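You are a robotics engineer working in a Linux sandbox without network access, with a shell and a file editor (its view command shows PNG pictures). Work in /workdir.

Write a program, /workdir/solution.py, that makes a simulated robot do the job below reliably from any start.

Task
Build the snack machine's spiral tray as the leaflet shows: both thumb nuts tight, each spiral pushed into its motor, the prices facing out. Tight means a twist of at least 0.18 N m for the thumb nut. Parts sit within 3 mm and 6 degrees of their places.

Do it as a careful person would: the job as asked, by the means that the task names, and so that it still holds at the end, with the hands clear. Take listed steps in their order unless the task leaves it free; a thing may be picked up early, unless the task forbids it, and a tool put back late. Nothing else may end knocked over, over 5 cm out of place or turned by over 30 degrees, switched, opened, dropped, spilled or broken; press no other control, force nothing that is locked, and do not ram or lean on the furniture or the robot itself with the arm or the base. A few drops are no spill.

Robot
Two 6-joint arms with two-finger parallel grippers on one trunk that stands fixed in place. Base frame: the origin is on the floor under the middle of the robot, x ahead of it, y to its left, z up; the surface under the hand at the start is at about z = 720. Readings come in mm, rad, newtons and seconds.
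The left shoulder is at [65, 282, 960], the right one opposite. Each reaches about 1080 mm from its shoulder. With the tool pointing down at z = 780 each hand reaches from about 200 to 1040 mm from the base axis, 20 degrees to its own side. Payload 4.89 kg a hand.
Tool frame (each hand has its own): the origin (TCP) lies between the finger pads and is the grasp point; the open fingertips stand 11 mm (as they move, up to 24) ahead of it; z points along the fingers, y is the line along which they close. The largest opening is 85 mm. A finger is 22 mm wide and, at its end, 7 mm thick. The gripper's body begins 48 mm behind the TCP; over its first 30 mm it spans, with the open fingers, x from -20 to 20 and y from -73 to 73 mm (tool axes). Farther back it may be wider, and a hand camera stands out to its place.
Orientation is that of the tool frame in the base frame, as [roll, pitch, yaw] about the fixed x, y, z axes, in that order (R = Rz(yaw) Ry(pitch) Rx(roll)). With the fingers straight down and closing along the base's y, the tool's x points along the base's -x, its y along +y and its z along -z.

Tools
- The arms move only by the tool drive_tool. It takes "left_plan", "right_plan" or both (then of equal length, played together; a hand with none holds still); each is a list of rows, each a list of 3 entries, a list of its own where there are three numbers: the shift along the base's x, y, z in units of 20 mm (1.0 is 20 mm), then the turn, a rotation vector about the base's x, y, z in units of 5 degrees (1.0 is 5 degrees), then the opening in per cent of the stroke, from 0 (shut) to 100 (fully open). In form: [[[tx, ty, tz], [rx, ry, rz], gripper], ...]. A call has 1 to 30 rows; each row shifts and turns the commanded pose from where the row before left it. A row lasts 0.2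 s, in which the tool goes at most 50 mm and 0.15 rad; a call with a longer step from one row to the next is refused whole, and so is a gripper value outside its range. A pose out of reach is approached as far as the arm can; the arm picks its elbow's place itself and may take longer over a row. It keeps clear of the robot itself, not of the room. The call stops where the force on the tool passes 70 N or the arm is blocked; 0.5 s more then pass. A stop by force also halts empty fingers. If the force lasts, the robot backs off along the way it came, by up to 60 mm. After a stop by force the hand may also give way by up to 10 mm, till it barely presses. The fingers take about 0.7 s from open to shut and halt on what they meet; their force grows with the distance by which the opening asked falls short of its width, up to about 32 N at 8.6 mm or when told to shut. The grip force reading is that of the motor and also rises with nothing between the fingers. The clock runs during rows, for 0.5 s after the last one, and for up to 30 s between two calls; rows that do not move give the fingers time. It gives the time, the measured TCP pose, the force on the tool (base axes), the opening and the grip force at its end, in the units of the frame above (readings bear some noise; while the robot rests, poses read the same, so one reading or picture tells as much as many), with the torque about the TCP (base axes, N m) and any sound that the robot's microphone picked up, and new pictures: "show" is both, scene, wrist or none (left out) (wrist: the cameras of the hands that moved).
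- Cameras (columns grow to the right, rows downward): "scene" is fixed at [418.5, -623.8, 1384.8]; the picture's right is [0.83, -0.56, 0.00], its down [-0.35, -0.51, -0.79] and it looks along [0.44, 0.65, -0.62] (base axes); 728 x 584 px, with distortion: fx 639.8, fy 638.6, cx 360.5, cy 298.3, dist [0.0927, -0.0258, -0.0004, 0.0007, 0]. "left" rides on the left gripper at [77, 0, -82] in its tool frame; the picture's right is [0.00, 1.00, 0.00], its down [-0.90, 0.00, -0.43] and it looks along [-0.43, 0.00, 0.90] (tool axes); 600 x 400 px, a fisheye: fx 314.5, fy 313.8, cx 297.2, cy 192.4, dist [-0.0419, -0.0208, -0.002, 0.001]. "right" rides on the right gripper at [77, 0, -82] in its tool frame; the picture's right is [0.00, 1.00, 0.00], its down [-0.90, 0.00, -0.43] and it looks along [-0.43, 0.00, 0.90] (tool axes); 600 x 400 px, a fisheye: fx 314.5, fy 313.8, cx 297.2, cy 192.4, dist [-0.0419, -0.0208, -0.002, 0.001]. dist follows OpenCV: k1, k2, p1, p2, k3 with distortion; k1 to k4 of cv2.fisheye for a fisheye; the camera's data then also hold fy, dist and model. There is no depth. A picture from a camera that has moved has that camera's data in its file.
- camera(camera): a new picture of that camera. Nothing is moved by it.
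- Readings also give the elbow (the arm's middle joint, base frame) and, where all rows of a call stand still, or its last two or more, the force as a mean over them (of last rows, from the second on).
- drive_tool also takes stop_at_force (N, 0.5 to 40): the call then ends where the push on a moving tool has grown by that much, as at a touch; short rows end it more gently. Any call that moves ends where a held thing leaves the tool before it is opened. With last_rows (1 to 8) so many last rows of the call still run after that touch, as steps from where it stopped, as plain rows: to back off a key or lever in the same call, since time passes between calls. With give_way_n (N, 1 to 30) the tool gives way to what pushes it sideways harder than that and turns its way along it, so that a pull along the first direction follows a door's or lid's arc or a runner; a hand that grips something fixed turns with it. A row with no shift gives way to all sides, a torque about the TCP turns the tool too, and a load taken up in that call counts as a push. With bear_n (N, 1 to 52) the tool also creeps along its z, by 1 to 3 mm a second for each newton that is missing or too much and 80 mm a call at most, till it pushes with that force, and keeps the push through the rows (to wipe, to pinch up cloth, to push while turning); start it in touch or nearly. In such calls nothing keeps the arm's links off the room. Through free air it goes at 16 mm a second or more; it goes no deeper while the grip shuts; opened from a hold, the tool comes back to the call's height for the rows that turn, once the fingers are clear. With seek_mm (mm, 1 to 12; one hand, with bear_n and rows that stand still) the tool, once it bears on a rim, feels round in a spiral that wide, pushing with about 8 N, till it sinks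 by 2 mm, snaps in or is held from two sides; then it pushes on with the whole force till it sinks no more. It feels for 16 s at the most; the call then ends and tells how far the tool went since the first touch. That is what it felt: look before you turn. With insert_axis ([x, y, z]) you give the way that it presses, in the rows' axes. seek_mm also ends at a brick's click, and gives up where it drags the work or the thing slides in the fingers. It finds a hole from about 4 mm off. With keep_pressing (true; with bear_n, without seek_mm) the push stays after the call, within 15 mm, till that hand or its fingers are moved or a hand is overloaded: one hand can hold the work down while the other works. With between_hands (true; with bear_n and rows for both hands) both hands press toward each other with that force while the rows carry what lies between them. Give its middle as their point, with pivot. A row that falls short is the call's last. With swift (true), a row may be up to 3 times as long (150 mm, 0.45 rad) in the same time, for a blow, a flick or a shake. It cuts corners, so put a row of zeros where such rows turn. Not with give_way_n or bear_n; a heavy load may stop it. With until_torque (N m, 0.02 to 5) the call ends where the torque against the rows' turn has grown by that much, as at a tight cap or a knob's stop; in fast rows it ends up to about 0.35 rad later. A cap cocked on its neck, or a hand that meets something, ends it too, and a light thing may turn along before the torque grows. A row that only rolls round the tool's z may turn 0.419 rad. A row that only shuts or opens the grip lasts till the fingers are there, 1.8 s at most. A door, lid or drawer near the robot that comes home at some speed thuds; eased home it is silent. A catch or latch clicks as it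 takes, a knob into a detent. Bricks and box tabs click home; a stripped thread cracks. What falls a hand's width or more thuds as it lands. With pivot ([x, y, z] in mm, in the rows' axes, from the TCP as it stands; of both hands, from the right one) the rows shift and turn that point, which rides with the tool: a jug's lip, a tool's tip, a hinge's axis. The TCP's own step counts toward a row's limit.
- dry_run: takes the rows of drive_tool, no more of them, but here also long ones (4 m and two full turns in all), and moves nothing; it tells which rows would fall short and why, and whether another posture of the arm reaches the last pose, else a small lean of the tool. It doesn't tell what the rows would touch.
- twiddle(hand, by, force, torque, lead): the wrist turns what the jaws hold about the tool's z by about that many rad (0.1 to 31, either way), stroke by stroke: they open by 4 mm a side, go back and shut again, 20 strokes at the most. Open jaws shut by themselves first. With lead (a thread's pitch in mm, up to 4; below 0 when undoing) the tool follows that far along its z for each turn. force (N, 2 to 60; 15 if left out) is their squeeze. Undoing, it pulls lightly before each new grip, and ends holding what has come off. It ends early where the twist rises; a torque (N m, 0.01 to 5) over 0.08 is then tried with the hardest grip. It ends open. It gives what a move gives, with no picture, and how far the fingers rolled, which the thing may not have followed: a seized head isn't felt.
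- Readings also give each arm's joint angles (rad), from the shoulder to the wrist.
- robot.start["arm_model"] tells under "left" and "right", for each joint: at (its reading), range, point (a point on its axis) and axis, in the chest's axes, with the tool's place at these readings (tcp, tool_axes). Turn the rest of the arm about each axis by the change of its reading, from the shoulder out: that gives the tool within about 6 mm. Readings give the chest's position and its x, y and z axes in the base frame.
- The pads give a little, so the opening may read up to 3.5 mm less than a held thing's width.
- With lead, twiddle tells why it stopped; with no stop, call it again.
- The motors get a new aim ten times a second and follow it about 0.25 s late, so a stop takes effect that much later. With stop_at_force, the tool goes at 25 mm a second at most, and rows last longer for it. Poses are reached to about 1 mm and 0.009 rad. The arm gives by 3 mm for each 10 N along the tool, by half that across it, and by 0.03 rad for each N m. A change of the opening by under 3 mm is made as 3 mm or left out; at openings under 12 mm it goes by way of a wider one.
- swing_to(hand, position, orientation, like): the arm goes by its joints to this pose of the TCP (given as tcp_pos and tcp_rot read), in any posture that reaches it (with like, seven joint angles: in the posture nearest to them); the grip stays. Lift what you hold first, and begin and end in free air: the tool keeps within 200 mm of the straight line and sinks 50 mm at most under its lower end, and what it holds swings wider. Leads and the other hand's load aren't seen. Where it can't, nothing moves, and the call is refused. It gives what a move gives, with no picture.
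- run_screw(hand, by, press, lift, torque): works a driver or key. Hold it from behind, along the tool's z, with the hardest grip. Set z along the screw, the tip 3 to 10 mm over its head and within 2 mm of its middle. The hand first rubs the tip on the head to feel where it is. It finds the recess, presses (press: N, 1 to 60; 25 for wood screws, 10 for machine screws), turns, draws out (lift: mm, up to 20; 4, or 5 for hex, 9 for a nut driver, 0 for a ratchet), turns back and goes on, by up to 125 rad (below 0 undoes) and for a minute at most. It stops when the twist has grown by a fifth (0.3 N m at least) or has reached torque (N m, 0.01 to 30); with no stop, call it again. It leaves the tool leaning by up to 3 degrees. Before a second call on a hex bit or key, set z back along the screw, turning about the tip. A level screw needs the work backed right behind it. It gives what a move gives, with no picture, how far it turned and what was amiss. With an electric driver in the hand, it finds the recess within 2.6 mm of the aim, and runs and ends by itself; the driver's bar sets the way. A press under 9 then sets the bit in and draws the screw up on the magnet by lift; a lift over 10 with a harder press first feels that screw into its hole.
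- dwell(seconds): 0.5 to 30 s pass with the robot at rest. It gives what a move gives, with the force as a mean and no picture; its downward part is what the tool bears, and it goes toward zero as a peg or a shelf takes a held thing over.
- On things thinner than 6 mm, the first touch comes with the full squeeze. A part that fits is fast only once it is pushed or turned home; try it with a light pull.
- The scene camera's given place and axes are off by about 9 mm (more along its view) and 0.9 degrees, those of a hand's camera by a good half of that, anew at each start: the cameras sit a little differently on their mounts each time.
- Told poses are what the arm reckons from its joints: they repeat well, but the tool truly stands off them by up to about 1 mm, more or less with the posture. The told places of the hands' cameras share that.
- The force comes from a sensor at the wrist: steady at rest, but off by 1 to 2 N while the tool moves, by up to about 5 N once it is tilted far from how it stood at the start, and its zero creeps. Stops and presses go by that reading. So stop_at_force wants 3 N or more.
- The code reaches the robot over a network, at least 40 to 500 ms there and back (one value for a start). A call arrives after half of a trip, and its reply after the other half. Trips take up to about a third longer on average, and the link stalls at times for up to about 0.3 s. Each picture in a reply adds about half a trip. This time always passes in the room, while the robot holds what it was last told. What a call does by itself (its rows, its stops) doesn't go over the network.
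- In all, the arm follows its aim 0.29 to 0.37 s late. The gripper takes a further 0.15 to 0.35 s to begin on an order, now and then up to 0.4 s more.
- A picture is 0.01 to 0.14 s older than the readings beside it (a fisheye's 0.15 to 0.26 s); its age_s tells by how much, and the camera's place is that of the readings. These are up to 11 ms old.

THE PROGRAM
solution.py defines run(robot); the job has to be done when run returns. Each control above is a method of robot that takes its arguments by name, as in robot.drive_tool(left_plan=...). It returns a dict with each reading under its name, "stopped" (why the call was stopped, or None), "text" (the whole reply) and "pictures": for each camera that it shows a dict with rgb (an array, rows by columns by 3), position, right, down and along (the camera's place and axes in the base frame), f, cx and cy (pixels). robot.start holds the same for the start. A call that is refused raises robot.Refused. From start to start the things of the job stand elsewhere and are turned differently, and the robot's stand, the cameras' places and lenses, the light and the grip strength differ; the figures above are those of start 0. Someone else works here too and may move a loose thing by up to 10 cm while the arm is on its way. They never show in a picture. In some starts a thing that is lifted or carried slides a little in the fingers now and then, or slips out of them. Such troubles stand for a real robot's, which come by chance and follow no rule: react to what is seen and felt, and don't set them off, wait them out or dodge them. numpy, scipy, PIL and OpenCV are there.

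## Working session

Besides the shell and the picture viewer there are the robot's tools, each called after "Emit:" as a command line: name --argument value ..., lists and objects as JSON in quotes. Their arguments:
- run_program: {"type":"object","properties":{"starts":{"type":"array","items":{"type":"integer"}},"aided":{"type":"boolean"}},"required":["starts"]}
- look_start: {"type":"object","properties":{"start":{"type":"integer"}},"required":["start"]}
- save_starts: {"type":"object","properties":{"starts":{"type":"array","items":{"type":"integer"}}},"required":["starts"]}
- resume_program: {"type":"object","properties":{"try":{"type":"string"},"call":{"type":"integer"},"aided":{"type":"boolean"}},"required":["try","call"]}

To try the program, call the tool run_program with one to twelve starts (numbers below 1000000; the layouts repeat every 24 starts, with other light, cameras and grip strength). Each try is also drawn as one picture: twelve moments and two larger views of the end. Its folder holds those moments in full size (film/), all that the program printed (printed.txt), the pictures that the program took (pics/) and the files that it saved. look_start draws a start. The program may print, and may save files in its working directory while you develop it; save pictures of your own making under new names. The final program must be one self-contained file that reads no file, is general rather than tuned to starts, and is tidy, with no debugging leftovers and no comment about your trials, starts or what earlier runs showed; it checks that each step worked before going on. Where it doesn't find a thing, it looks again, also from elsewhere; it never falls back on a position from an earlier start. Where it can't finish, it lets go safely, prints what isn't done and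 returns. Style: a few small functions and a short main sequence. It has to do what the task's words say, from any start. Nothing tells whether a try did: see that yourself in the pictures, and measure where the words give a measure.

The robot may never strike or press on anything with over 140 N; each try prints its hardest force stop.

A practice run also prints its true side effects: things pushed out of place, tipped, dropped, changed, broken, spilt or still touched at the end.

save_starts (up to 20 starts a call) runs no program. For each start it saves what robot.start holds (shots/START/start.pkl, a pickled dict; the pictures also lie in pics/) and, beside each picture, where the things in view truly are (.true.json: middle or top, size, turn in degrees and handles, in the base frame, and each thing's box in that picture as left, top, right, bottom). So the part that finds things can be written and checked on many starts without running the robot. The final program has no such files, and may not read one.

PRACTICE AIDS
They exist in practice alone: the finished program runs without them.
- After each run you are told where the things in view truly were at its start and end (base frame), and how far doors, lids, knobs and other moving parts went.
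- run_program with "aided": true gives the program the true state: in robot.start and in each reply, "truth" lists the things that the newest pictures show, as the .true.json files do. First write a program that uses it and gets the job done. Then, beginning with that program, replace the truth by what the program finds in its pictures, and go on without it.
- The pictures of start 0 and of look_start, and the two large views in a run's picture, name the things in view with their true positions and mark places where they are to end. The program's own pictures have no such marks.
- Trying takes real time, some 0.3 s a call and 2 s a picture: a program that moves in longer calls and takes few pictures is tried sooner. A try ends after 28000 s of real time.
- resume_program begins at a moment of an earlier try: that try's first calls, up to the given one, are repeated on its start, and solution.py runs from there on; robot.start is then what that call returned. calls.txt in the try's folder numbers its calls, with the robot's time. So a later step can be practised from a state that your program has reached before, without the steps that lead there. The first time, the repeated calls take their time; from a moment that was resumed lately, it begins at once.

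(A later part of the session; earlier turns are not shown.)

```bash
cd /workdir && cat dev/p3_arms.py; cat dev/log.py; cat dev/build.sh; cat dev/resume.sh; cat dev/stats.py
```

```text
# ---------------------------------------------------------------- the arms

DOWN, CAMERA = pose(pitch=180), np.array([77, 0, -82])
OPEN, SPARE = 85.0, 9.0    # the widest opening; how much wider than a thing the jaws open


class Trouble(Exception):
    """A step did not work."""


class Arm:
    def __init__(self, robot, side):
        self.robot, self.side, self.sign = robot, side, 1 if side == 'left' else -1
        self.base = np.array([60, 420 * self.sign, 960])
        self.park = pose((450, 500 * self.sign, 1000)) @ DOWN
        self.mount, self.opening = UPRIGHT, OPEN
        self.read(robot.start)

    def read(self, reply):
        self.tool = pose(reply[self.side + '_tcp_pos'], *np.degrees(reply[self.side + '_tcp_rot'])[::-1])
        self.gap = reply[self.side + '_finger_gap']
        return reply['stopped']

    def posture(self, tool):
        """For a tool pose: how far the arm stretches, the hand's roll, and the wrist's joints."""
        centre = tool[:3, 3] - 242 * tool[:3, 2] - self.base
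        heading = np.arctan2(centre[1], centre[0]) + self.sign * np.arcsin(134 / max(134, norm(centre[:2])))
        across = np.array([-np.sin(heading), np.cos(heading), 0])
        link = unit(np.cross(tool[:3, 2], across))
        joints = centre - np.array([0 * link, 100 * link, 100 * link + 134 * self.sign * -across])
        return norm(joints[2]), np.arctan2(-link @ tool[:3, 1], -link @ tool[:3, 0]), joints + self.base

    def reaches(self, tool):
        stretch, roll, _ = self.posture(tool)
        return stretch < 808 and abs(roll) < 2.9

    def path(self, start, goal, count):
        """Poses on the straight way, turning the way round that the wrist can follow."""
        rolls = np.linspace(self.posture(start)[1], self.posture(goal)[1], count + 1)
        for share, roll in zip(np.linspace(0, 1, count + 1), rolls):
            frame = start + share * (goal - start)
            z = unit(frame[:3, 2])
            y = unit(np.cross(z, X))
            frame[:3, :3] = np.column_stack([np.cross(y, z), y, z])
            yield frame @ pose(yaw=np.degrees(self.posture(frame)[1] - roll))

    def steps(self, start, goal, stride):
        turn = max(norm(offset(*pair)[3:]) for pair in pairwise(self.path(start, goal, 8)))
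        count = np.ceil(max(8 * turn / 0.12, norm(offset(start, goal)[:3]) / stride) - 0.001)
        return [offset(*pair) for pair in pairwise(self.path(start, goal, int(count)))]

    def drive(self, steps, **options):
        """Plays the steps as rows. Returns why the arm was stopped, if it was."""
        rows = [[list(s[:3] / 20), list(np.degrees(s[3:]) / 5), self.opening / OPEN * 100] for s in steps]
        for first in range(0, len(rows), 30):
            reply = self.robot.drive_tool(**{self.side + '_plan': rows[first:first + 30]}, **options)
            if self.read(reply):
                return reply['stopped']
        return None

    def move(self, *way, stride=40):
        """Goes through free air by these poses and comes to rest."""
        steps = [step for pair in pairwise((self.tool, *way)) for step in self.steps(*pair, stride)]
        stopped = self.drive(steps + [np.zeros(6)] * 2)
        if stopped or norm(offset(self.tool, way[-1])[:3]) > 12:
            raise Trouble(f'the {self.side} arm did not arrive ({stopped})')

    def settle(self, goal):
        """Goes to the pose and takes out what the arm misses it by."""
        self.move(goal, stride=15)
        for _ in range(4):
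            miss = offset(self.tool, goal)
            if norm(miss * [1, 1, 0.3, 30, 30, 60]) < 0.35:
                break
            self.drive([0.6 * miss, np.zeros(6)])

    def feel(self, shift, force, stride=2.0):
        """Shifts the tool until it touches something. Returns how much of the way is left."""
        start, count = self.tool, int(norm(shift) / stride) + 1
        self.drive([np.r_[shift / count, 0, 0, 0]] * count, stop_at_force=force)
        return norm(shift) - offset(start, self.tool)[:3] @ unit(shift)

    def seek(self):
        """Feels round for the hole on whose rim the held thing bears."""
        self.drive([np.zeros(6)] * 2, bear_n=8, seek_mm=3, insert_axis=[0, 0, -1])

    def jaws(self, opening):
        self.opening = min(opening, OPEN)
        self.drive([np.zeros(6)])

    def holds(self, width):
        return self.opening == 0 and self.gap > width / 2

    def rise(self, height):
        self.move(raised(self.tool, height), stride=20)

    def shoot(self):
        picture = self.robot.camera(camera=self.side)['pictures'][self.side]
        return Shot(picture, self.tool, self.gap, self.mount)


def upward(tool):
    """The steepest way along the faces of the pads."""
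    return unit(Z - tool[2, 1] * tool[:3, 1])


def backed(tool, length):
    return pose(length * upward(tool)) @ tool


def clearance(arm, tool, opening, obstacles, ground=TABLE):
    """How far the hand and the wrist stay from the obstacle points, up to 20 mm; 0 if under the ground."""
    back = inv(tool)
    joints = apply(back, arm.posture(tool)[2])
    boxes = np.vstack([hand_boxes(opening), [block((100, 100, 100), joint) for joint in joints]])
    if apply(tool, corners(boxes))[:, 2].min() < ground:
        return 0.0
    points, room = apply(back, obstacles), 20.0
    for group in (boxes[:6], boxes[6:11], boxes[11:]):
        near = ((points > group.min((0, 1)) - room) & (points < group.max((0, 1)) + room)).all(1)
        room = min(room, distance(points[near], group))
    return room


# ---------------------------------------------------------------- the table and what is on it

PARTS = {BAR: 1, DIVIDER: 3, **{tag: 1 for tag in TAGS.values()}, MOTOR: 4, NUT: 2, SPIRAL: 4}
SURVEY = {'left': [(640, 200), (780, 170), (640, 400), (720, 560), (880, 400), (900, 560)],
          'right': [(640, -60), (640, -300), (760, -180), (880, -90), (900, -330)]}
SIGHT_LINES = [np.array([-x, y, 1]) for x, y in ((0.18, 0), (0.53, 0), (0.27, 0.53), (0.27, -0.53))]
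TRACKING, UNMOVED = (8, 8, 0.4, 0.001, 0.001, 0.05), (0.01, 0.01, 0.4, 0.001, 0.001, 0.0001)


class Bench:
    """The two arms and what they have seen of the things on the table."""

    def __init__(self, robot):
        self.arms = [Arm(robot, side) for side in SURVEY]
        self.active = self.tray = self.leaflet = self.handled = None
        self.loose, self.fitted, self.racks = [], [], np.zeros((0, 3))
        self.refuted = []    # things that were not there at a closer look
        self.mishaps = []    # things as they were when there was trouble with them
        self.misses = []     # tool poses from which a carry failed

    def things(self, without=None):
        return [t for t in [self.tray, self.leaflet] + self.fitted + self.loose if t not in (None, without)]

    def obstacles(self, without=None):
        """Points on everything but the table top and the tray's floor, and under the fitted bar."""
        points = [t.points()[TRAY.skin[:, 2] > FLOOR] if t is self.tray else t.points() for t in self.things(without)]
        points += [apply(raised(t.pose, -drop), BAR.skin) for t in self.fitted if t.kind is BAR for drop in (16, 32)]
        return np.vstack(points + [self.racks])

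    def way_out(self, arm, tool):
        """Poses that lead up over the things and back from the leaflet."""
        top = raised(tool, max(0, TABLE + (130 if arm.opening else 175) - tool[2, 3]))
        while arm.posture(top)[0] > 808:
            top[:2, 3] += 5 * unit(arm.base[:2] - top[:2, 3])
        if self.leaflet is None:
            return [top]
        beyond = max(0, apply(inv(self.leaflet.pose), top[:3, 3])[0] + 90)
        return [top, pose(-beyond * self.leaflet.pose[:3, 0]) @ top]

    def fly(self, arm, goal):
        arm.move(*self.way_out(arm, arm.tool), *self.way_out(arm, goal)[::-1], goal)

    def bring(self, arm, goal):
        """Takes one arm to a pose in free air, with the other one out of its way."""
        if self.active is not arm:
            idle = self.arms[arm is self.arms[0]]
            self.fly(idle, idle.park)
            self.active = arm
        self.fly(arm, goal)

    def shoot_from(self, arm, tool):
        arm.opening = OPEN
        self.bring(arm, tool)
        return arm.shoot()

    def viewpoints(self, arm, target, heights):
        """Yields tool poses with the target in clear view, each with the way from it to the camera."""
        outward = np.degrees(np.arctan2(*(target - arm.base)[1::-1]))
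        leaflet = self.leaflet.points() if self.leaflet else np.zeros((0, 3))
        for yaw, lean, sight, height in product(range(0, 360, 45), (0, 30), SIGHT_LINES, heights):
            tool = pose(height * Z, outward, -lean) @ pose(yaw=yaw) @ DOWN
            eye, ray = apply(tool, CAMERA), tool[:3, :3] @ sight
            back = ray / ray[2] * (TABLE + eye[2] - target[2])
            tool[:3, 3] += target + back - eye
            if arm.reaches(tool) and clearance(arm, tool, OPEN, leaflet) > 15:
                yield tool, back

    def look_at(self, thing, sides):
        """Close shots of a thing, from as near to these directions as one of the arms gets."""
        target, others = thing.pose[:3, 3] + 0.6 * thing.kind.half_height(thing.pose) * Z, self.things(thing)

        def hidden(back):
            return any(shaded(*np.split(apply(inv(t.pose), [target + back, target]), 2), t.kind.boxes)[0]
                       for t in others)

        def choice(arm):
            views = [(tool, back, norm(back) / 100 + 0.15 * abs(arm.posture(tool)[1]) + 4 * (1 + tool[2, 2])
                      + 2 * hidden(back)) for tool, back in self.viewpoints(arm, target, (135, 200))]
            picks = [min(((cost - 8 * unit(back) @ unit(side), tool) for tool, back, cost in views),
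                         key=lambda v: v[0], default=(np.inf, None)) for side in sides]
            return sum(cost for cost, _ in picks) + 0.5 * (arm is not self.active), arm, picks

        cost, arm, picks = min(map(choice, self.arms), key=lambda c: c[0])
        return [self.shoot_from(arm, tool) for _, tool in picks if cost < np.inf]

    def load(self):
        return self.fitted + [thing for thing in self.loose if lies_on(self.tray, thing)]

    def shift_tray(self, frame):
        """Notes a new pose of the tray; what lies on it goes along."""
        for thing in self.load():
            thing.pose = frame @ inv(self.tray.pose) @ thing.pose
        self.tray.pose = frame

    def follow_tray(self, shots, held=()):
        """Measures the tray anew in shots that show it, or the motors and the bar fitted to it."""
        whole = copy(TRAY)
        whole.edges = np.vstack([TRAY.edges] + [moved(t.kind.edges, inv(self.tray.pose) @ t.pose)
                                                for t in self.fitted if t.kind in (MOTOR, BAR)])

        def track(guess, spread, slack):
            level = Thing(whole, pose((*guess.pose[:2, 3], TABLE), np.degrees(np.arctan2(*guess.pose[1::-1, 0]))))
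            load = [Thing(t.kind, level.pose @ inv(self.tray.pose) @ t.pose) for t in self.load()]
            return fit(shots, level, spread, [level, *load, *held], slack)

        still, near, far = (track(self.tray, *how) for how in ((UNMOVED, 1), (TRACKING, 3), (TRACKING, 9)))
        tray, share = far if far[1] > near[1] + 0.05 else near
        # One poor shot tells less about the tray than the earlier ones did.
        if len(shots) == 1 and share < min(0.65, still[1] + 0.08):
            tray = still[0]
        if share < 0.6:
            found, better = track(next(Overview(shots).guesses(TRAY, UPRIGHT)), TRACKING, 5)
            tray, share = (found, better) if better > share + 0.08 else (tray, share)
        if share < 0.36:
            raise Trouble('the tray is not where it was')
        self.shift_tray(tray.pose)

    def calibrate(self, arm, shots):
        """Finds the tray if need be, and how the arm's camera truly sits."""
        self.tray = self.tray or find_tray(shots)
        if self.tray is None:
            raise Trouble('the tray is not in view')
        views = list(self.viewpoints(arm, self.tray.pose[:3, 3], (180,)))
        for roll in (-1.5, 0, 1.5, 2.7):
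            tool = min(views, key=lambda v: abs(arm.posture(v[0])[1] - roll) + norm(v[1]) / 50 + 6 * v[0][2, 2])[0]
            shots = shots + [self.shoot_from(arm, tool)]
        points = apply(self.tray.pose, TRAY.edges[:, :3])
        mount, frame, residual = calibrate([s for s in shots if s.sees(points).mean() > 0.4], self.tray)
        if residual > 0.5:
            self.tray = None
            raise Trouble('the shots of the tray do not agree')
        arm.mount, self.tray.pose = mount, frame
        for shot in shots:
            shot.camera = shot.told @ mount
        return shots

    def wanted(self, kind):
        return PARTS[kind] - sum(t.kind is kind for t in self.fitted)

    def track_down(self, lost):
        """Looks closely all round the place of a mishap. Returns the shots and the likeliest pose."""
        shots = self.look_at(lost, [Z + 0.6 * side for side in (X, Y, -X, -Y)])
        others = [t for t in self.things(self.handled) if not among(t, [lost])]
        return shots, search(shots, lost, 110, others)[0]

    def survey(self, yaw=0):
        """Looks for the loose things all over the table, and closely where there were mishaps."""
        shots, expected = [], self.loose + [self.leaflet] * bool(self.leaflet)
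        for arm in sorted(self.arms, key=lambda arm: arm is not (self.active or self.arms[0])):
            own = []
            for spot in SURVEY[arm.side]:
                tool = pose((*spot, TABLE + 265), yaw * arm.sign) @ DOWN
                own.append(self.shoot_from(arm, self.way_out(arm, tool)[0]))
            shots += self.calibrate(arm, own) if arm.mount is UPRIGHT else own
        self.follow_tray(best_shots(shots, self.tray, self.load(), 3))
        if self.handled:
            self.mishaps = [t for t in self.mishaps if not among(t, [self.handled], 40)] + [copy(self.handled)]
        for lost in [t for t in self.mishaps if self.wanted(t.kind)][-3:]:
            close, found = self.track_down(lost)
            shots, expected = shots + close, [found] + expected
        overview = Overview(shots)
        self.leaflet = (detect(overview, LEAFLET, 1, [self.tray], expected) or [self.leaflet])[0]
        self.racks, self.loose = find_racks(overview, self.tray), []
        for kind in PARTS:
            self.loose += detect(overview, kind, self.wanted(kind), self.things(), expected, self.refuted)

    def examine(self, thing):
        """Looks at both broad sides of a thing, or else at its ends, to find how it lies and faces."""
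        axes = [thing.pose[:3, i] for i in np.argsort(thing.kind.size)]
        level = [unit(axis * [1, 1, 0]) for axis in axes if abs(axis[2]) < 0.8]
        self.handled, fits, shots = thing, [], []
        for side in (level[0] + 0.3 * level[-1], 0.5 * level[0] - 0.8 * level[-1]):
            pair = self.look_at(thing, [Z + 0.55 * side, Z - 0.55 * side])
            if lies_on(self.tray, thing):
                self.follow_tray(pair)
            fits.append(identify(pair, thing, self.things(thing)))
            shots += pair
            if fits[-1][1] > LIKELY:
                break
        else:
            found, score = search(shots, thing, 60, self.things(thing))
            fits.append((found, score / MARGIN))
        seen, score = max(fits, key=lambda f: f[1])
        if score < DOUBTFUL + 0.03:
            self.refuted.append(copy(thing))
            raise Trouble(f'the {thing.kind.name} is not where it was')
        thing.pose = seen.pose


# ---- dev logging
import time as _time, pickle as _pickle, traceback as _tb
np.set_printoptions(precision=1, suppress=True, linewidth=200)
_state = dict(t=0.0, calls=-2, pics=0)
def _yaw(T): return round(float(np.degrees(np.arctan2(T[1, 0], T[0, 0]))), 1)
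def _d(o): return o * [1, 1, 1, 57.3, 57.3, 57.3]
def _s(v):
    if isinstance(v, Thing): return '%s%s y%.1f up%.2f' % (v.kind.name, v.pose[:3, 3], _yaw(v.pose), v.pose[2, 2])
    if isinstance(v, Kind): return v.name
    if isinstance(v, Hop): return 'hop %.1f %s' % (v.cost, v.arm and '%s w%d goal%s y%d' % (v.arm.side, v.width, v.goal[:3, 3], _yaw(v.goal)))
    if isinstance(v, np.ndarray) and v.shape == (4, 4): return str(v[:3, 3])
    if isinstance(v, float): return '%.2f' % v
    if isinstance(v, (tuple, list)): return '(' + ', '.join(_s(x) for x in v) + ')'
    if isinstance(v, (Bench, Shot, Overview)): return ''
    if isinstance(v, Arm): return v.side[0]
    return str(v)
def _log(*a): print('%4d c%d p%d' % (_state['t'], _state['calls'], _state['pics']), *a, flush=True)
def _wrap(owner, name, text):
    g = globals(); f = getattr(owner, name) if owner else g[name]
    def w(*a, **k):
        t0 = _time.process_time(); r = f(*a, **k); dt = _time.process_time() - t0
        s = text(r, *a, **k)
        if s is not None: _log(name, s, '[%.0fs]' % dt if dt > 3 else '')
        return r
    setattr(owner, name, w) if owner else g.__setitem__(name, w)
def _read(r, arm, reply):
    _state['t'] = reply['time_s']; arm.F = np.array(reply[arm.side + '_contact_force']); arm.M = np.array(reply[arm.side + '_moment']); _state['calls'] += 1
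    x = [l for l in reply['text'].split('\n') if not l.startswith(('left', 'right', 'chest', 'time_s', 'stopped', 'stops so far')) and l.strip()] if _state['t'] else []
    if x or r and 'as much as was asked' not in r: return '%s %s' % ((r or '')[:90], ' | '.join(x)[:200])
def _shoot(r, arm): _state['pics'] += 1; _state['calls'] += 1; _SH.append((_state['calls'], r.camera, r.told, arm.tool, arm.gap, arm.side))
_SH = []
_wrap(Arm, 'read', _read); _wrap(Arm, 'shoot', _shoot)
_wrap(Arm, 'settle', lambda r, a, g: '%s err %s' % (g[:3, 3], _d(offset(g, a.tool))))
_wrap(Arm, 'feel', lambda r, a, s, f, *_, **k: '%s left %.1f F %s M %s gap %.1f' % (s, r, a.F, a.M * 100, a.gap))
_wrap(Arm, 'seek', lambda r, a: '%s F %s' % (a.tool[:3, 3], a.F))
_wrap(Arm, 'jaws', lambda r, a, o: 'gap %.1f F %s' % (a.gap, a.F) if o == 0 else None)
_wrap(None, 'calibrate', lambda r, s, t: '%d shots mount %s res %.2f' % (len(s), _d(offset(UPRIGHT, r[0])), r[2]))
_wrap(Bench, 'survey', lambda r, b, *a: '\n    ' + '\n    '.join(_s(t) for t in b.things() if t not in b.fitted))
_wrap(None, 'shove', lambda r, b, t: _s(t))
_wrap(None, 'in_hand', lambda r, t, h, held, shots, *a: _flush(0) if len(shots) > 1 else None)
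_wrap(None, 'search', lambda r, s, t, *a: _s(r))
_wrap(None, 'put_down', lambda r, b, t, *a: _s(t))
_wrap(None, 'plan', lambda r, b, t, s: _s(r) + (' >> %s at %s' % (_s(r.onward), r.onward.grasp[:3, 3]) if r.onward else '') + (' tilt %.0f at %s' % (np.degrees(np.arccos(-(t.pose @ r.grasp)[2, 2] * .99999)), r.grasp[:3, 3]) if r.arm else ''))
_wrap(None, 'free_shift', lambda r, b: str(r))
_ident, _fit, _judge = identify, fit, judge
import sys as _sys
def identify(*a):
    r = _ident(*a)
    if _sys._getframe(1).f_code.co_name == 'examine': _log('examine', _s(r), 'moved', _d(offset(a[1].pose, r[0].pose)))
    return r
def judge(*a, **k):
    r = _judge(*a, **k)
    if _sys._getframe(1).f_code.co_name in ('pick', 'inspect'): _log(a[1].kind.name, 'above %.2f' % r[1], _d(offset(a[1].pose, r[0].pose)))
    return r
_notes = []
def fit(*a, **k):
    r = _fit(*a, **k); f = _sys._getframe(1); n = f.f_code.co_name
    if n == '<listcomp>': n = f.f_back.f_code.co_name
    if n in ('in_hand', 'track'):
        o = offset(a[1].pose, r[0].pose); ax = k.get('axes', AXES)
        _notes.append('%s %.2f %s' % (a[1].kind.name[:3], r[1], _d(np.r_[o[:3] @ ax, o[3:] @ ax])))
    return r
def _flush(r, *a):
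    s = '; '.join(_notes if len(_notes) < 7 else _notes[:2] + ['..%d..' % len(_notes)] + _notes[-4:]); _notes.clear(); return s
_wrap(None, 'sight', _flush)
_ft = Bench.follow_tray
def _follow(b, shots, held=()):
    try: return _ft(b, shots, held)
    finally:
        if not held: _log('tray', _flush(0), _s(b.tray))
Bench.follow_tray = _follow
_install = install
def install(bench, kind, seat, **k):
    _log('=== install', kind.name, seat[:3, 3])
    _pickle.dump(dict(calls=_state['calls'], mounts=[a.mount for a in bench.arms], racks=bench.racks, tray=bench.tray.pose, leaflet=bench.leaflet.pose,
        loose=[(t.kind.name, t.pose) for t in bench.loose], fitted=[(t.kind.name, t.pose) for t in bench.fitted]), open('state%02d.pkl' % len(bench.fitted), 'wb'))
    return _install(bench, kind, seat, **k)
_run = run
def run(robot):
    try: _run(robot)
    finally: _pickle.dump(_SH, open('shots.pkl', 'wb'))
#!/bin/bash
cd /workdir; cat dev/p1_shapes.py dev/p2_vision.py dev/p3_arms.py dev/p4_job.py > solution.py
[ "$1" = final ] || cat dev/log.py "$@" >> solution.py
python -c "import solution"
#!/bin/bash
# usage: dev/resume.sh runs/016_start0 05 [extra files] -> builds solution.py that goes on from that state; prints the call number
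cd /workdir; python - "$1" "$2" <<'P'
import sys, pickle, base64
st = pickle.load(open('%s/state%s.pkl' % tuple(sys.argv[1:3]), 'rb'))
if '016_start0' in sys.argv[1]: st['calls'] -= 2
open('/tmp/resume.py', 'w').write('''
import base64 as _b
_ST = _pickle.loads(_b.b64decode(%r))
_state['calls'] = _ST['calls'] - 2
def prepare(b):
    K = {k.name: k for k in PARTS}
    b.tray, b.leaflet, b.racks = Thing(TRAY, _ST['tray']), Thing(LEAFLET, _ST['leaflet']), _ST['racks']
    b.loose = [Thing(K[k], T) for k, T in _ST['loose']]; b.fitted = [Thing(K[k], T) for k, T in _ST['fitted']]
    for t, (k, s) in zip(b.fitted, SEATS):
        if k not in (NUT, SPIRAL): t.pose = b.tray.pose @ s
    for a, m in zip(b.arms, _ST['mounts']): a.mount = m
''' % base64.b64encode(pickle.dumps(st)))
print('call', st['calls'])
P
shift; shift; dev/build.sh /tmp/resume.py "$@"
import sys, glob, re
# per start: troubles and seeks by part
for f in sorted(glob.glob('runs/%s_start*/printed.txt' % sys.argv[1]), key=lambda f: int(f.split('start')[1].split('/')[0])):
    part, out, t, w = '', [], 0, ''
    for l in open(f):
        m = re.match(r' *(\d+) c\d+ p(\d+) (.*)', l)
        if m: t, p, x = int(m[1]), m[2], m[3]
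        if '=== install' in l: part = l.split('install ')[1].split(' [')[0].replace(' tag', '')[:6]
        elif m and x.startswith('plan'): w = ''.join(re.findall(r' (w\d+)', x))
        elif m and x.startswith('seek'): out.append('seek:%s%s@%s' % (part, w, p))
        elif m and x.startswith('shove'): out.append('SHOVE:%s@%s' % (part, p))
        elif m and 'INJECTED' in x: out.append('INJ:%s' % part); skip = True
        elif m and 'crack' in x: out.append('CRACK')
        elif l.startswith('Trouble') and '(the held thing' not in l: out.append('T[%s:%s@%s]' % (part, 'SLIP' if 'held thing left' in l else ' '.join(l[9:-2].split()[-3:]), p))
        elif l.startswith(('Not ', 'The tray is', 'Traceback')): out.append(l[:17].strip())
    print(f.split('/')[1], t, *out)
```

```bash
cd /workdir && cat dev/p4_job.py
```

```text
# ---------------------------------------------------------------- choosing grasps

LIFT = 60.0       # how far the hand goes straight down to a thing and up from it
REGRASP = 5.0     # the cost of setting a thing down on the way
HANDOVER = 8.0    # the cost of passing it to the other hand
PEG = 21.0        # how far a spiral is pushed along its lane
HUB = 61.5        # where along a spiral the pads hold both its hub and its wire
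TILTS = 0, 15, -15, 28, -28, 38, -38, 45, -45, 55, -55
LEANS = 0, 8, -8, 17, -17, 24, -24, 30, -30    # of the jaws round a spiral
MEETING = pose((640, 0, 1000), yaw=-35)


@dataclass
class Hop:
    """One carry: the grasp is the tool in the thing's frame, the goal lies in the tray's frame."""
    cost: float = np.inf
    arm: Arm = None
    grasp: np.ndarray = None
    width: float = 0.0
    goal: np.ndarray = None
    onward: 'Hop' = None    # the other hand's part, if the thing changes hands
    askew: float = 0.0      # by how many degrees the jaws turn the thing on the table as they shut


def closings(thing):
    """The directions along which the jaws can close on the thing, with its width."""
    axes, size = thing.pose[:3, :3].T, thing.kind.size
    ways = list(zip(axes, size))
    if thing.kind is SPIRAL:
        level = unit(np.cross(Z, axes[0]))
        ways = [(Rotation.from_rotvec(lean * axes[0], degrees=True).apply(level), size[1]) for lean in LEANS]
    if thing.kind is NUT:
        ways += [(unit(axes[0] + sign * axes[1]), size[0]) for sign in (1, -1)]
    return [(sign * axis, width) for axis, width in ways for sign in (1, -1) if width < 60 and abs(axis[2]) < 0.87]


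def spots_along(thing, along):
    """Where the pads may hold the thing, measured from its middle along a direction, with the cost."""
    if thing.kind is SPIRAL:
        return [(HUB * along @ thing.pose[:3, 0], 0.0), (20.0, 2.0), (-20.0, 2.0)]
    length = abs(along @ thing.pose[:3, :3]) @ thing.kind.size
    shares = (0,) if thing.kind is NUT else (0, 0.18, -0.18, 0.33, -0.33) + (0.45, -0.45) * bool(thing.kind.holder)
    return [(s * length, 12 * s ** 2 + abs(s) * length / 60) for s in shares if abs(s) * length < 55]


def grasps(thing):
    """All grasps of the thing as it lies, the plainest first: cost, tool in its frame, width."""
    kind, found, back = thing.kind, [], inv(thing.pose)
    for y, width in closings(thing):
        along, frame = unit(np.cross(Z, y)), thing.pose.copy()
        frame[:3, :3] = np.column_stack([along, y, np.cross(along, y)])
        points = apply(inv(frame), thing.points())
        for aside, spot_cost in spots_along(thing, along):
            depths = points[abs(points[:, 0] - aside) < 5, 2]
            top, bites = depths.min(), kind.bites + (np.ptp(depths) - 1,) * bool(np.ptp(depths) < min(kind.bites))
            for tilt, (rank, bite) in product(TILTS, enumerate(bites)):
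                sine, cosine = abs(np.sin(np.radians(tilt))), np.cos(np.radians(tilt))
                tips = top + bite - 11 * sine
                grip = top + 25 if kind is SPIRAL else max(tips - 9 * cosine, top + 2)
                tool = frame @ pose((aside, 0, grip), pitch=tilt) @ pose(((tips - grip) / cosine - fingertip(width)) * Z)
                cost = spot_cost + (tilt / (28 if bite > 8 else 14)) ** 2 + 2 * abs(y[2]) + rank + 1.5 * (width == 5)
                found.append((cost, back @ tool, width))
    return sorted(found, key=lambda grasp: grasp[0])


def strain(arm, thing, grasp, width, obstacles):
    """How awkward a grasp is for the arm: infinite if out of reach or in the way of things."""
    tool = thing.pose @ grasp
    if tool[2, 2] > -0.45 or not (arm.reaches(tool) and arm.reaches(backed(tool, LIFT))):
        return np.inf
    room = clearance(arm, tool, width + SPARE, obstacles, thing.points()[:, 2].min())
    stretch, roll, _ = arm.posture(tool)
    return np.inf if room < 0.8 else 4 / min(room, 10) + max(0, stretch - 785) / 15 + 0.05 * abs(roll) + 2 * abs(tool[2, 1])


def nearby(obstacles, frame):
    """The obstacles that a hand can meet at that place."""
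    return obstacles[norm(obstacles[:, :2] - frame[:2, 3], axis=1) < 150 + 2 * (obstacles[:, 2] - TABLE)]


def holds_on(bench, thing, obstacles):
    """Yields the grasps that an arm can make on the thing, the plainest first, each after its plain cost."""
    obstacles = nearby(obstacles, thing.pose)
    for plain, grasp, width in grasps(thing):
        if distance(apply(inv(grasp), thing.kind.skin), hand_boxes(width)[6:]) > 2:
            tried = 3 * sum(apart(tool, thing.pose @ grasp) < 5 for tool in bench.misses)
            for arm in bench.arms:
                if (cost := plain + tried + strain(arm, thing, grasp, width, obstacles)) < np.inf:
                    yield plain, Hop(cost, arm, grasp, width)


def pushes(thing, grasp):
    """Whether the thing can be pushed home in that grasp: a spiral needs a hold near its hub."""
    return thing.kind is not SPIRAL or grasp[0, 3] > HUB - 25


def best_hop(bench, thing, goals, obstacles):
    """The cheapest carry to one of the goals; each comes with the cost of what is left after it."""
    best, least, there = Hop(), min(left for _, left in goals), {}
    for plain, hold in holds_on(bench, thing, obstacles):
        if plain + least + 0.8 > best.cost:
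            break
        for goal, left in goals:
            if hold.cost + left + 0.4 < best.cost and (left or pushes(thing, hold.grasp)):
                placed, key = Thing(thing.kind, bench.tray.pose @ goal), tuple(goal[:2, 3])
                there[key] = there[key] if key in there else nearby(obstacles, placed.pose)
                cost = hold.cost + left + strain(hold.arm, placed, hold.grasp, hold.width, there[key])
                best = replace(hold, cost=cost, goal=goal) if cost < best.cost else best
    return best


def meeting(give, take):
    """The thing's pose for a handover: between the arms, with both hands leaning alike."""
    across = give.arm.sign * unit(take.grasp[:3, 2] - give.grasp[:3, 2])
    ahead = unit(np.cross(give.grasp[:3, 2] + take.grasp[:3, 2] - 0.05 * give.grasp[:3, 0], across))
    frame = MEETING.copy()
    frame[:3, :3] = MEETING[:3, :3] @ [ahead, across, np.cross(ahead, across)]
    return frame


def can_meet(give, take):
    frame = meeting(give, take)
    return all(one.arm.reaches(frame @ one.grasp) and distance(
        apply(inv(other.grasp) @ one.grasp @ pose(-back * Z), hand_kind(one.width + SPARE).skin),
        hand_boxes(other.width + SPARE)) > 5 for back in (0, 12, 24) for one, other in ((give, take), (take, give)))


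def best_handover(bench, thing, goals, obstacles):
    """The cheapest carry to one of the goals in which the thing changes hands."""
    gives = [hold for _, hold in islice(holds_on(bench, thing, obstacles), 100)]
    takes = [replace(hold, cost=hold.cost + left, goal=goal) for goal, left in goals
             for _, hold in islice(holds_on(bench, Thing(thing.kind, bench.tray.pose @ goal), obstacles), 100)
             if pushes(thing, hold.grasp)]
    pairs = [(give, take) for give, take in product(gives, takes)
             if give.arm is not take.arm and give.grasp[:3, 2] @ take.grasp[:3, 2] < 0.6]
    for give, take in sorted(pairs, key=lambda pair: pair[0].cost + pair[1].cost)[:5000]:
        if can_meet(give, take):
            return replace(give, cost=give.cost + HANDOVER + take.cost, goal=take.goal, onward=take)
    return Hop()


def ways_to_sit(thing, seat):
    if thing.kind is SPIRAL:
        return [seat @ pose(roll=np.degrees(np.arctan2(*thing.pose[2, 1:3])) + lean) for lean in (0, 17, -17, 30, -30)]
    return [seat @ twin for twin in thing.kind.twins]


def stopovers(bench, thing, seat, obstacles):
    """Free places in the tray where the thing can wait for another grasp."""
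    kind = thing.kind
    if kind is SPIRAL:
        return [pose(-PEG * X) @ way for way in ways_to_sit(thing, seat)]
    if kind.holder:
        seats = [seat for other, seat in SEATS if (other.size == kind.size).all()]
        return [seat @ flip for seat in seats for flip in FLIPS[:2] if not any(
            norm(apply(bench.tray.pose, seat[:3, 3]) - t.pose[:3, 3]) < 20 for t in bench.things(thing)[1:])]
    lying = [r for rest in kind.rests[1:] for r in (rest, rest.T) if r[2, :3] @ thing.pose[2, :3] > 0.7 * thing.pose[2, 2] + 0.5]
    rests = [UPRIGHT] + lying
    spots = [pose((x, y, FLOOR + kind.half_height(rest)), yaw) @ rest for rest in rests
             for x, y in ((-45, -112), (-45, 0), (-45, 112), (10, -75), (10, 75)) for yaw in range(0, 360, 45)]
    points = apply(inv(bench.tray.pose), nearby(obstacles, bench.tray.pose))
    return [spot for spot in spots if distance(apply(inv(spot), points), kind.boxes) > 4]


def route(bench, thing, seat, obstacles, stops=2):
    """One hand's next carry on the thing's way to its seat: straight there, or to a stopover."""
    goals = [(way, 0.0) for way in ways_to_sit(thing, seat)]
    hop = best_hop(bench, thing, goals, obstacles)
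    untried = stopovers(bench, thing, seat, obstacles) if stops and hop.cost > REGRASP + 3 else []
    while untried:
        hopes = [(spot, REGRASP + 3 + 12 * (spot[2, 2] < 0.5)) for spot in untried]
        hop = best_hop(bench, thing, goals + hopes, obstacles)
        if not any(hop.goal is spot for spot in untried):
            return hop
        untried = [spot for spot in untried if spot is not hop.goal]
        onward = route(bench, Thing(thing.kind, bench.tray.pose @ hop.goal), seat, obstacles, stops - 1)
        goals.append((hop.goal, REGRASP + onward.cost))
        if onward.cost < 3 + 12 * (hop.goal[2, 2] < 0.5) + 2:
            break
    return best_hop(bench, thing, goals, obstacles) if len(goals) > 1 else hop


def plan(bench, thing, seat):
    """The best next carry. A thing that has fallen over may be passed from hand to hand to right it."""
    obstacles = bench.obstacles(thing)
    hops = [route(bench, thing, seat, obstacles)]
    for askew in (10, -10, 20, -20, 30, -30, 40, -40) * (thing.kind is MOTOR):
        if not hops[0].arm:
            hops[0] = replace(route(bench, Thing(MOTOR, turned(thing.pose, askew)), seat, obstacles), askew=askew)
    if hops[0].cost > (HANDOVER + 4 if thing.pose[2, 2] < 0.9 else 2 * HANDOVER + 4):
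        goals = [(way, 0.0) for way in ways_to_sit(thing, seat)]
        goals += [(spot, REGRASP + 3) for spot in stopovers(bench, thing, seat, obstacles) if spot[2, 2] > 0.9][:8]
        hops.append(best_handover(bench, thing, goals, obstacles))
    return min(hops, key=lambda hop: hop.cost)


# ---------------------------------------------------------------- handling

NEAREST = 570.0    # nothing is drawn nearer to the robot than this
# How freely a fit may move a held thing, in the tool's axes: as it was taken, and after a slide.
GRIPPED, SLIDING = (0.08, 1, 0.02, 0.001, 0.001, 0.002), (4, 1, 4, 0.003, 0.15, 0.003)


def close_in(arm, tool, depth, back=Z):
    """Lowers the open hand over a thing, minding the last part of the way."""
    arm.settle(pose((depth + 6) * back) @ tool)
    if arm.feel(offset(arm.tool, tool)[:3] @ back * back, 8, stride=4) > 1.5:
        raise Trouble('something is in the way of the fingers')


def grip(thing, hop, back):
    """Takes hold of the thing, coming from that side. Returns its pose in the tool's frame."""
    arm, aimed = hop.arm, inv(hop.grasp)
    close_in(arm, thing.pose @ hop.grasp, thing.kind.bites[0], back)
    # Jaws that shut on nothing would push their tips into the table.
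    for opening in (hop.width - 10, 0) if hop.width > 20 else (0,):
        arm.jaws(opening)
        if abs(arm.gap - hop.width + 1) > 2 + hop.width / 20:
            raise Trouble(f'the jaws missed the {thing.kind.name}')
    return nudged(aimed, offset(aimed, inv(arm.tool) @ thing.pose) * [1, 0, 1, 0, 1, 0])


def pick(bench, thing, hop):
    """Finds the thing once more from above and grips it. Returns its pose in the tool's frame."""
    arm, tool = hop.arm, turned(thing.pose, hop.askew) @ hop.grasp
    arm.opening = hop.width + SPARE + abs(hop.askew) * 0.6
    bench.bring(arm, backed(tool, LIFT))
    seen, score = judge([arm.shoot()], thing, (3, 3, 0.05, 0.001, 0.001, 0.02), bench.things(thing), (1.5, 3))
    if score < DOUBTFUL - 0.05:
        raise Trouble(f'the {thing.kind.name} has been moved')
    # Where a divider ends is seen better from its sides.
    thing.pose = seen.pose @ pose((inv(seen.pose) @ thing.pose)[0, 3] * X * (thing.kind is DIVIDER))
    thing.pose = turned(thing.pose, hop.askew)
    return grip(thing, hop, upward(tool))


def in_hand(thing, hop, held, shots, trust=0.15):
    """The held thing as the shots show it: as it was gripped, unless it is seen to have slid."""
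    arm = hop.arm
    if not arm.holds(hop.width):
        raise Trouble(f'the {thing.kind.name} slipped out')
    axes = arm.tool[:3, :3]
    seen, share = fit(shots, Thing(thing.kind, arm.tool @ held), GRIPPED, axes=axes, slack=2)
    slides = [pose(12 * Z, pitch=turn) @ pose((drop - 12) * Z) for drop in (0, 5, 10) for turn in (0, 10, -10)]
    fits = [fit(shots, Thing(thing.kind, arm.tool @ slide @ held), SLIDING, axes=axes, slack=slack)
            for slide in (slides if share < 0.5 else slides[:1]) for slack in (1, 3)]
    slid, better = max(fits, key=lambda f: f[1] - 0.006 * apart(seen.pose, f[0].pose))
    return slid if better > share + trust else seen


def hand_over(bench, thing, hop, held):
    """Passes the thing to the other hand in free air. Returns its pose in that hand's frame."""
    giver, taker, frame = hop.arm, hop.onward.arm, meeting(hop, hop.onward)
    bench.bring(giver, frame @ hop.grasp)
    tool, bench.active, taker.opening = frame @ hop.onward.grasp, None, hop.onward.width + SPARE
    leaving = taker
    try:
        taker.move(tool @ pose(-150 * Z), tool @ pose(-LIFT * Z))
        seen = in_hand(thing, hop, held, [giver.shoot(), taker.shoot()], 0.05)
        held = grip(seen, hop.onward, -(seen.pose @ hop.onward.grasp)[:3, 2])
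        leaving = giver
        return held
    finally:
        leaving.jaws(leaving.gap + SPARE)
        leaving.move(leaving.tool @ pose(-LIFT * Z), leaving.tool @ pose(-150 * Z), stride=20)


def sight(bench, thing, hop, held, trust=0.15):
    """Measures the tray and the held thing in one picture. Returns the thing's pose in the tool."""
    shots = [hop.arm.shoot()]
    seen = in_hand(thing, hop, held, shots, trust)
    bench.follow_tray(shots, [seen])
    return inv(hop.arm.tool) @ seen.pose


def sink(arm, goal, depth):
    """Lowers the held thing into its seat, feeling for it from the rim. True if it went home."""
    arm.settle(raised(goal, depth + 10))
    arm.feel((goal[2, 3] - 6 - arm.tool[2, 3]) * Z, 8 if depth else 4)
    if depth and arm.tool[2, 3] - goal[2, 3] > depth / 2:
        arm.seek()
    return arm.tool[2, 3] - goal[2, 3] < max(depth - 4, 5)


def plug(arm, along):
    """Pushes the peg of the spiral that lies in its lane into the motor. True if it went home."""
    arm.rise(0.8)
    start = arm.tool
    if arm.feel((PEG + 12) * along, 7, stride=1.0) < 17:
        return True
    arm.move(start, stride=10)
    return False


def unplug(bench, thing, arm):
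    """Draws a gripped spiral back along its lane if its peg is in a motor or under the bar."""
    beyond = apply(inv(bench.tray.pose), thing.points())[:, 0].max() - 74
    if thing.kind is SPIRAL and lies_on(bench.tray, thing) and beyond > 0:
        arm.move(pose(-beyond * bench.tray.pose[:3, 0]) @ arm.tool, stride=4)


def place(bench, thing, hop, gripped, seated):
    """Carries the gripped thing to the hop's goal and sets it in."""
    arm, kind = hop.arm, thing.kind
    depth = kind.depth if seated or kind.holder else 0
    plugged = seated and kind is SPIRAL
    landing = pose(-PEG * X * plugged) @ hop.goal
    bench.bring(arm, raised(bench.tray.pose @ landing @ inv(gripped), LIFT + 20))
    held = sight(bench, thing, hop, gripped)
    for trust in (0.15, 0, 0.3, 0):
        arm.move(raised(bench.tray.pose @ landing @ inv(held), depth + 12), stride=20)
        held = sight(bench, thing, hop, gripped, trust)
        home = sink(arm, bench.tray.pose @ landing @ inv(held), depth)
        if plug(arm, bench.tray.pose[:3, 0]) if plugged else home:
            thing.pose = bench.tray.pose @ hop.goal
            return
    raise Trouble(f'the {kind.name} does not go in')


def let_go(arm, width):
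    arm.jaws(width + SPARE)
    arm.move(backed(arm.tool, LIFT), stride=20)


def whereabouts(bench, thing, lost, goal):
    """Where to look first for a thing that left the fingers at that pose."""
    if norm((lost - bench.tray.pose @ goal)[:2, 3]) < 20:
        return bench.tray.pose @ goal
    return pose((*(lost - thing.pose)[:2, 3], 0)) @ thing.pose


def put_down(bench, thing, hop, held, origin):
    """After trouble: takes the thing back to the tool pose where it was gripped, if it is still held."""
    arm = hop.arm
    arm.jaws(0)
    if arm.holds(hop.width) and origin is not None:
        arm.rise(20)
        bench.bring(arm, backed(origin, LIFT))
        sink(arm, origin, 25 if thing.kind.holder and abs(thing.pose[2, 2]) > 0.9 else 0)
    else:
        thing.pose = whereabouts(bench, thing, arm.tool @ held, hop.goal)


def carry(bench, thing, hop, seated):
    """Makes one hop. A thing that cannot be set in goes back to where it came from."""
    tool, held = thing.pose @ hop.grasp, None
    try:
        held = pick(bench, thing, hop)
        unplug(bench, thing, hop.arm)
        origin = hop.arm.tool
        bench.loose.remove(thing)
        hop.arm.move(raised(origin, LIFT) if thing.kind is SPIRAL else backed(origin, LIFT), stride=20)
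        if hop.onward:
            held, hop, origin = hand_over(bench, thing, hop, held), hop.onward, None
        place(bench, thing, hop, held, seated)
    except Trouble:
        bench.misses += [tool, tool @ pose(yaw=180)]
        if thing not in bench.loose:
            put_down(bench, thing, hop, held, origin)
        raise
    finally:
        bench.loose = [t for t in bench.loose if t is not thing] + [thing]
        let_go(hop.arm, hop.width)


def roomier(thing, obstacles):
    """The level shift that leaves the thing the least crowded, and well on the table."""
    def crowding(shift):
        local = [apply(inv(thing.pose), obstacles - share * shift) for share in (0.3, 0.6, 1)]
        return sum(np.exp(-gaps(points, thing.kind.boxes) / 6).sum() for points in local)

    shifts = [apply(pose(yaw=yaw), 30 * X) for yaw in range(0, 360, 20)]
    return sorted((s for s in shifts if s[0] > -1 or thing.pose[0, 3] + s[0] > NEAREST), key=crowding)


def shove(bench, thing):
    """Drags a thing that the jaws cannot get at into more room, under the shut fingertips."""
    obstacles, points = nearby(bench.obstacles(thing), thing.pose), thing.points()
    length = thing.pose[:3, thing.kind.size.argmax()] * thing.kind.size.max()
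    tops = [np.r_[spot[:2], points[norm((points - spot)[:, :2], axis=1) < 10, 2].max() + fingertip(0)]
            for spot in thing.pose[:3, 3] + np.outer((0, 0.25, -0.25), length)]
    for shift, top in product(roomier(thing, obstacles)[:6], tops):
        tools = [(arm, pose(top, yaw) @ DOWN) for arm, yaw in product(bench.arms, range(0, 360, 30))]
        room, arm, tool = max(((min(clearance(arm, pose(share * shift) @ tool, 0, obstacles) for share in (0, 0.5, 1)), arm, tool)
                               for arm, tool in tools if arm.reaches(pose(shift + LIFT * Z) @ tool)),
                              key=lambda way: way[0], default=(0, None, None))
        if room > 1.5:
            arm.opening = 0
            bench.bring(arm, raised(tool, LIFT))
            arm.settle(raised(tool, 8))
            arm.feel(-16 * Z, 4)
            arm.drive([np.r_[shift / 10, 0, 0, 0]] * 10, bear_n=6)
            arm.rise(LIFT)
            thing.pose = pose(shift) @ thing.pose
            return
    raise Trouble(f'the {thing.kind.name} is out of reach')


# ---------------------------------------------------------------- the job

SEATS = ([(MOTOR, pose((95, y, 34))) for y in LANES.values()] + [(BAR, pose((95, 0, 68)))]
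         + [(NUT, pose((95, y, 87.5))) for y in STUDS] + [(SPIRAL, pose((0.7, y, 31))) for y in LANES.values()]
         + [(DIVIDER, pose((-12, y, 32))) for y in CLIPS]
         + [(TAGS[colour], pose((-108, y, 22))) for colour, y in LANES.items()])
PLAY = {NUT: (3, 3, 8, 0.1, 0.1, 1), SPIRAL: (2.5, 4.5, 3, 1, 0.08, 0.08)}    # how far off a seat they may seem
TIGHT_NUT = 81.5    # the height of its middle


def sits(bench, thing, seat):
    """Whether the thing was seen in that seat, the right way round."""
    allowed = PLAY.get(thing.kind, (2.6, 2.6, 2.2, 0.06, 0.06, 0.06))
    seen = inv(bench.tray.pose) @ thing.pose
    return any((abs(offset(way, seen)) < allowed).all() for way in ways_to_sit(thing, seat))


def persist(bench, step, *details):
    """Does a step. After any trouble it looks over the table again and begins the step anew."""
    for attempt in range(7):
        try:
            if attempt:
                bench.survey(20 * (attempt % 3 - 1))
            return step(bench, *details)
        except Trouble as trouble:
            print(f'Trouble: {trouble}.')
    raise Trouble('the same step failed again and again')


def install(bench, kind, seat, fitting=True):
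    """Brings a loose thing of a kind into the seat, hop by hop, and sees that it is there."""
    target = apply(bench.tray.pose, seat[:3, 3])
    things = sorted((t for t in bench.loose if t.kind is kind), key=lambda t: norm(t.pose[:3, 3] - target))
    for thing in things:
        for _ in range(7):
            bench.examine(thing)
            if sits(bench, thing, seat):
                return thing
            hop = plan(bench, thing, seat)
            if hop.arm:
                carry(bench, thing, hop, fitting and norm(hop.goal[:3, 3] - seat[:3, 3]) < 1)
            elif thing is things[-1] or lies_on(bench.tray, thing):
                shove(bench, thing)
            else:
                break
    raise Trouble(f'there is no {kind.name} that can be brought to its place')


def free_shift(bench):
    """The way over the table that brings the tray nearest without its meeting anything."""
    points = bench.obstacles(bench.tray)
    local = apply(inv(bench.tray.pose), points)
    points = points[(abs(local[:, :2]) > TRAY.size[:2] / 2).any(1)]
    room = apply(bench.tray.pose, corners(TRAY.boxes[:1]))[:, 0].min() - NEAREST
    shifts = [np.array([-x, y, 0.0]) for x in np.arange(room, 15, -10) for y in range(-40, 41, 10)]
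    outline = np.array([block((*TRAY.size[:2], 200))])
    margin = min(10, distance(apply(inv(bench.tray.pose), points), outline) - 0.5)
    for shift in sorted(shifts, key=lambda s: s[0] + 0.7 * abs(s[1])):
        if all(distance(apply(inv(bench.tray.pose), points - share * shift), outline) > margin
               for share in np.linspace(1, 0.1, 10)):
            return shift
    return None


def drag_tray(bench, shift):
    """Slides the tray by its nearest middle clip, with the fingers against the walls behind that."""
    arm, width = bench.arms[0], 10.2
    outward = bench.tray.pose[0, 0] > 0
    handle = pose((-89.5 if outward else 65, 0, FLOOR + 2.5 + fingertip(width)), 0 if outward else 180) @ DOWN
    arm.opening = width + SPARE
    bench.bring(arm, raised(bench.tray.pose @ handle, LIFT + 30))
    bench.follow_tray([arm.shoot()])
    try:
        close_in(arm, bench.tray.pose @ handle, 20)
        arm.jaws(0)
        left = arm.feel(shift, 35, stride=5)
        bench.shift_tray(pose(shift - left * unit(shift)) @ bench.tray.pose)
        arm.move(pose(4 * -unit(shift)) @ arm.tool)
    finally:
        let_go(arm, width)
    bench.follow_tray(bench.look_at(bench.tray, [Z]))


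def fetch_tray(bench):
    """Draws the tray toward the robot, so that the left hand reaches straight down all over it."""
    spots = [pose((x, y, 150)) @ DOWN for x in (-108, 95) for y in (-112, 112)]
    if any(bench.arms[0].posture(bench.tray.pose @ spot)[0] > 785 for spot in spots):
        install(bench, BAR, pose((0, 0, FLOOR + 6)), fitting=False)
        if (shift := free_shift(bench)) is not None:
            drag_tray(bench, shift)


def tighten(bench, nut, seat):
    """Runs the nut down its stud until the twist rises, and sees that it has come down."""
    for _ in range(3):
        spot = pose(apply(bench.tray.pose, (*seat[:2, 3], 0))[:3] * [1, 1, 0] + nut.pose[2, 3] * Z)
        tools = [raised(spot, fingertip(28) - 1.5) @ twin @ DOWN for twin in NUT.twins]
        arm = min(bench.arms, key=lambda arm: arm.posture(tools[0])[0])
        tool = min(tools, key=lambda tool: abs(arm.posture(tool)[1]))
        arm.opening = 28 + SPARE
        bench.bring(arm, raised(tool, LIFT))
        close_in(arm, tool, 12)
        for _ in range(6):
            stopped = arm.read(arm.robot.twiddle(hand=arm.side, by=31, force=15, torque=0.3, lead=1.0))
            if stopped:
                break
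        arm.opening = arm.gap
        arm.rise(LIFT)
        bench.examine(nut)
        if 'twist' in (stopped or '') and apply(inv(bench.tray.pose), nut.pose[:3, 3])[2] < TIGHT_NUT + 2:
            return
    raise Trouble('a thumb nut does not come tight')


def fit_part(bench, kind, seat):
    thing = install(bench, kind, seat)
    if kind is NUT:
        tighten(bench, thing, seat)
    elif kind is not SPIRAL:
        thing.pose = bench.tray.pose @ seat
    bench.loose.remove(thing)
    bench.fitted.append(thing)


def empty_seats(bench):
    return [(kind, seat) for kind, seat in SEATS
            if not any(t.kind is kind and sits(bench, t, seat) for t in bench.fitted)]


def inspect(bench):
    """Looks at the finished tray. Parts in its lanes that have left their seats count as loose again."""
    shots = bench.look_at(bench.tray, [Z + 0.5 * side for side in (X, Y, -X, -Y)])
    bench.follow_tray(shots)
    for thing in [t for t in bench.fitted if t.kind not in (MOTOR, BAR, NUT)]:
        seen, score = judge(shots, thing, LEANING, bench.things(thing), (1, 2))
        if score < DOUBTFUL or norm(offset(thing.pose, seen.pose)[:3]) > 3:
            thing.pose = seen.pose if score > LIKELY else thing.pose
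            bench.fitted.remove(thing)
            bench.loose.append(thing)


def prepare(bench):
    persist(bench, Bench.survey)
    persist(bench, fetch_tray)


def build(bench):
    for _ in range(3):
        for kind, seat in empty_seats(bench):
            persist(bench, fit_part, kind, seat)
        persist(bench, inspect)
        if not empty_seats(bench):
            return
    raise Trouble('parts keep leaving their seats')


def withdraw(bench):
    for arm in bench.arms:
        try:
            bench.fly(arm, arm.park)
        except (Trouble, arm.robot.Refused) as trouble:
            print(f'Not parked: {trouble}.')


def run(robot):
    bench = Bench(robot)
    try:
        prepare(bench)
        build(bench)
        print('The tray is built.')
    except (Trouble, robot.Refused) as trouble:
        print(f'Not done: {trouble}. Still to fit:', ', '.join(kind.name for kind, _ in empty_seats(bench)))
    withdraw(bench)
```

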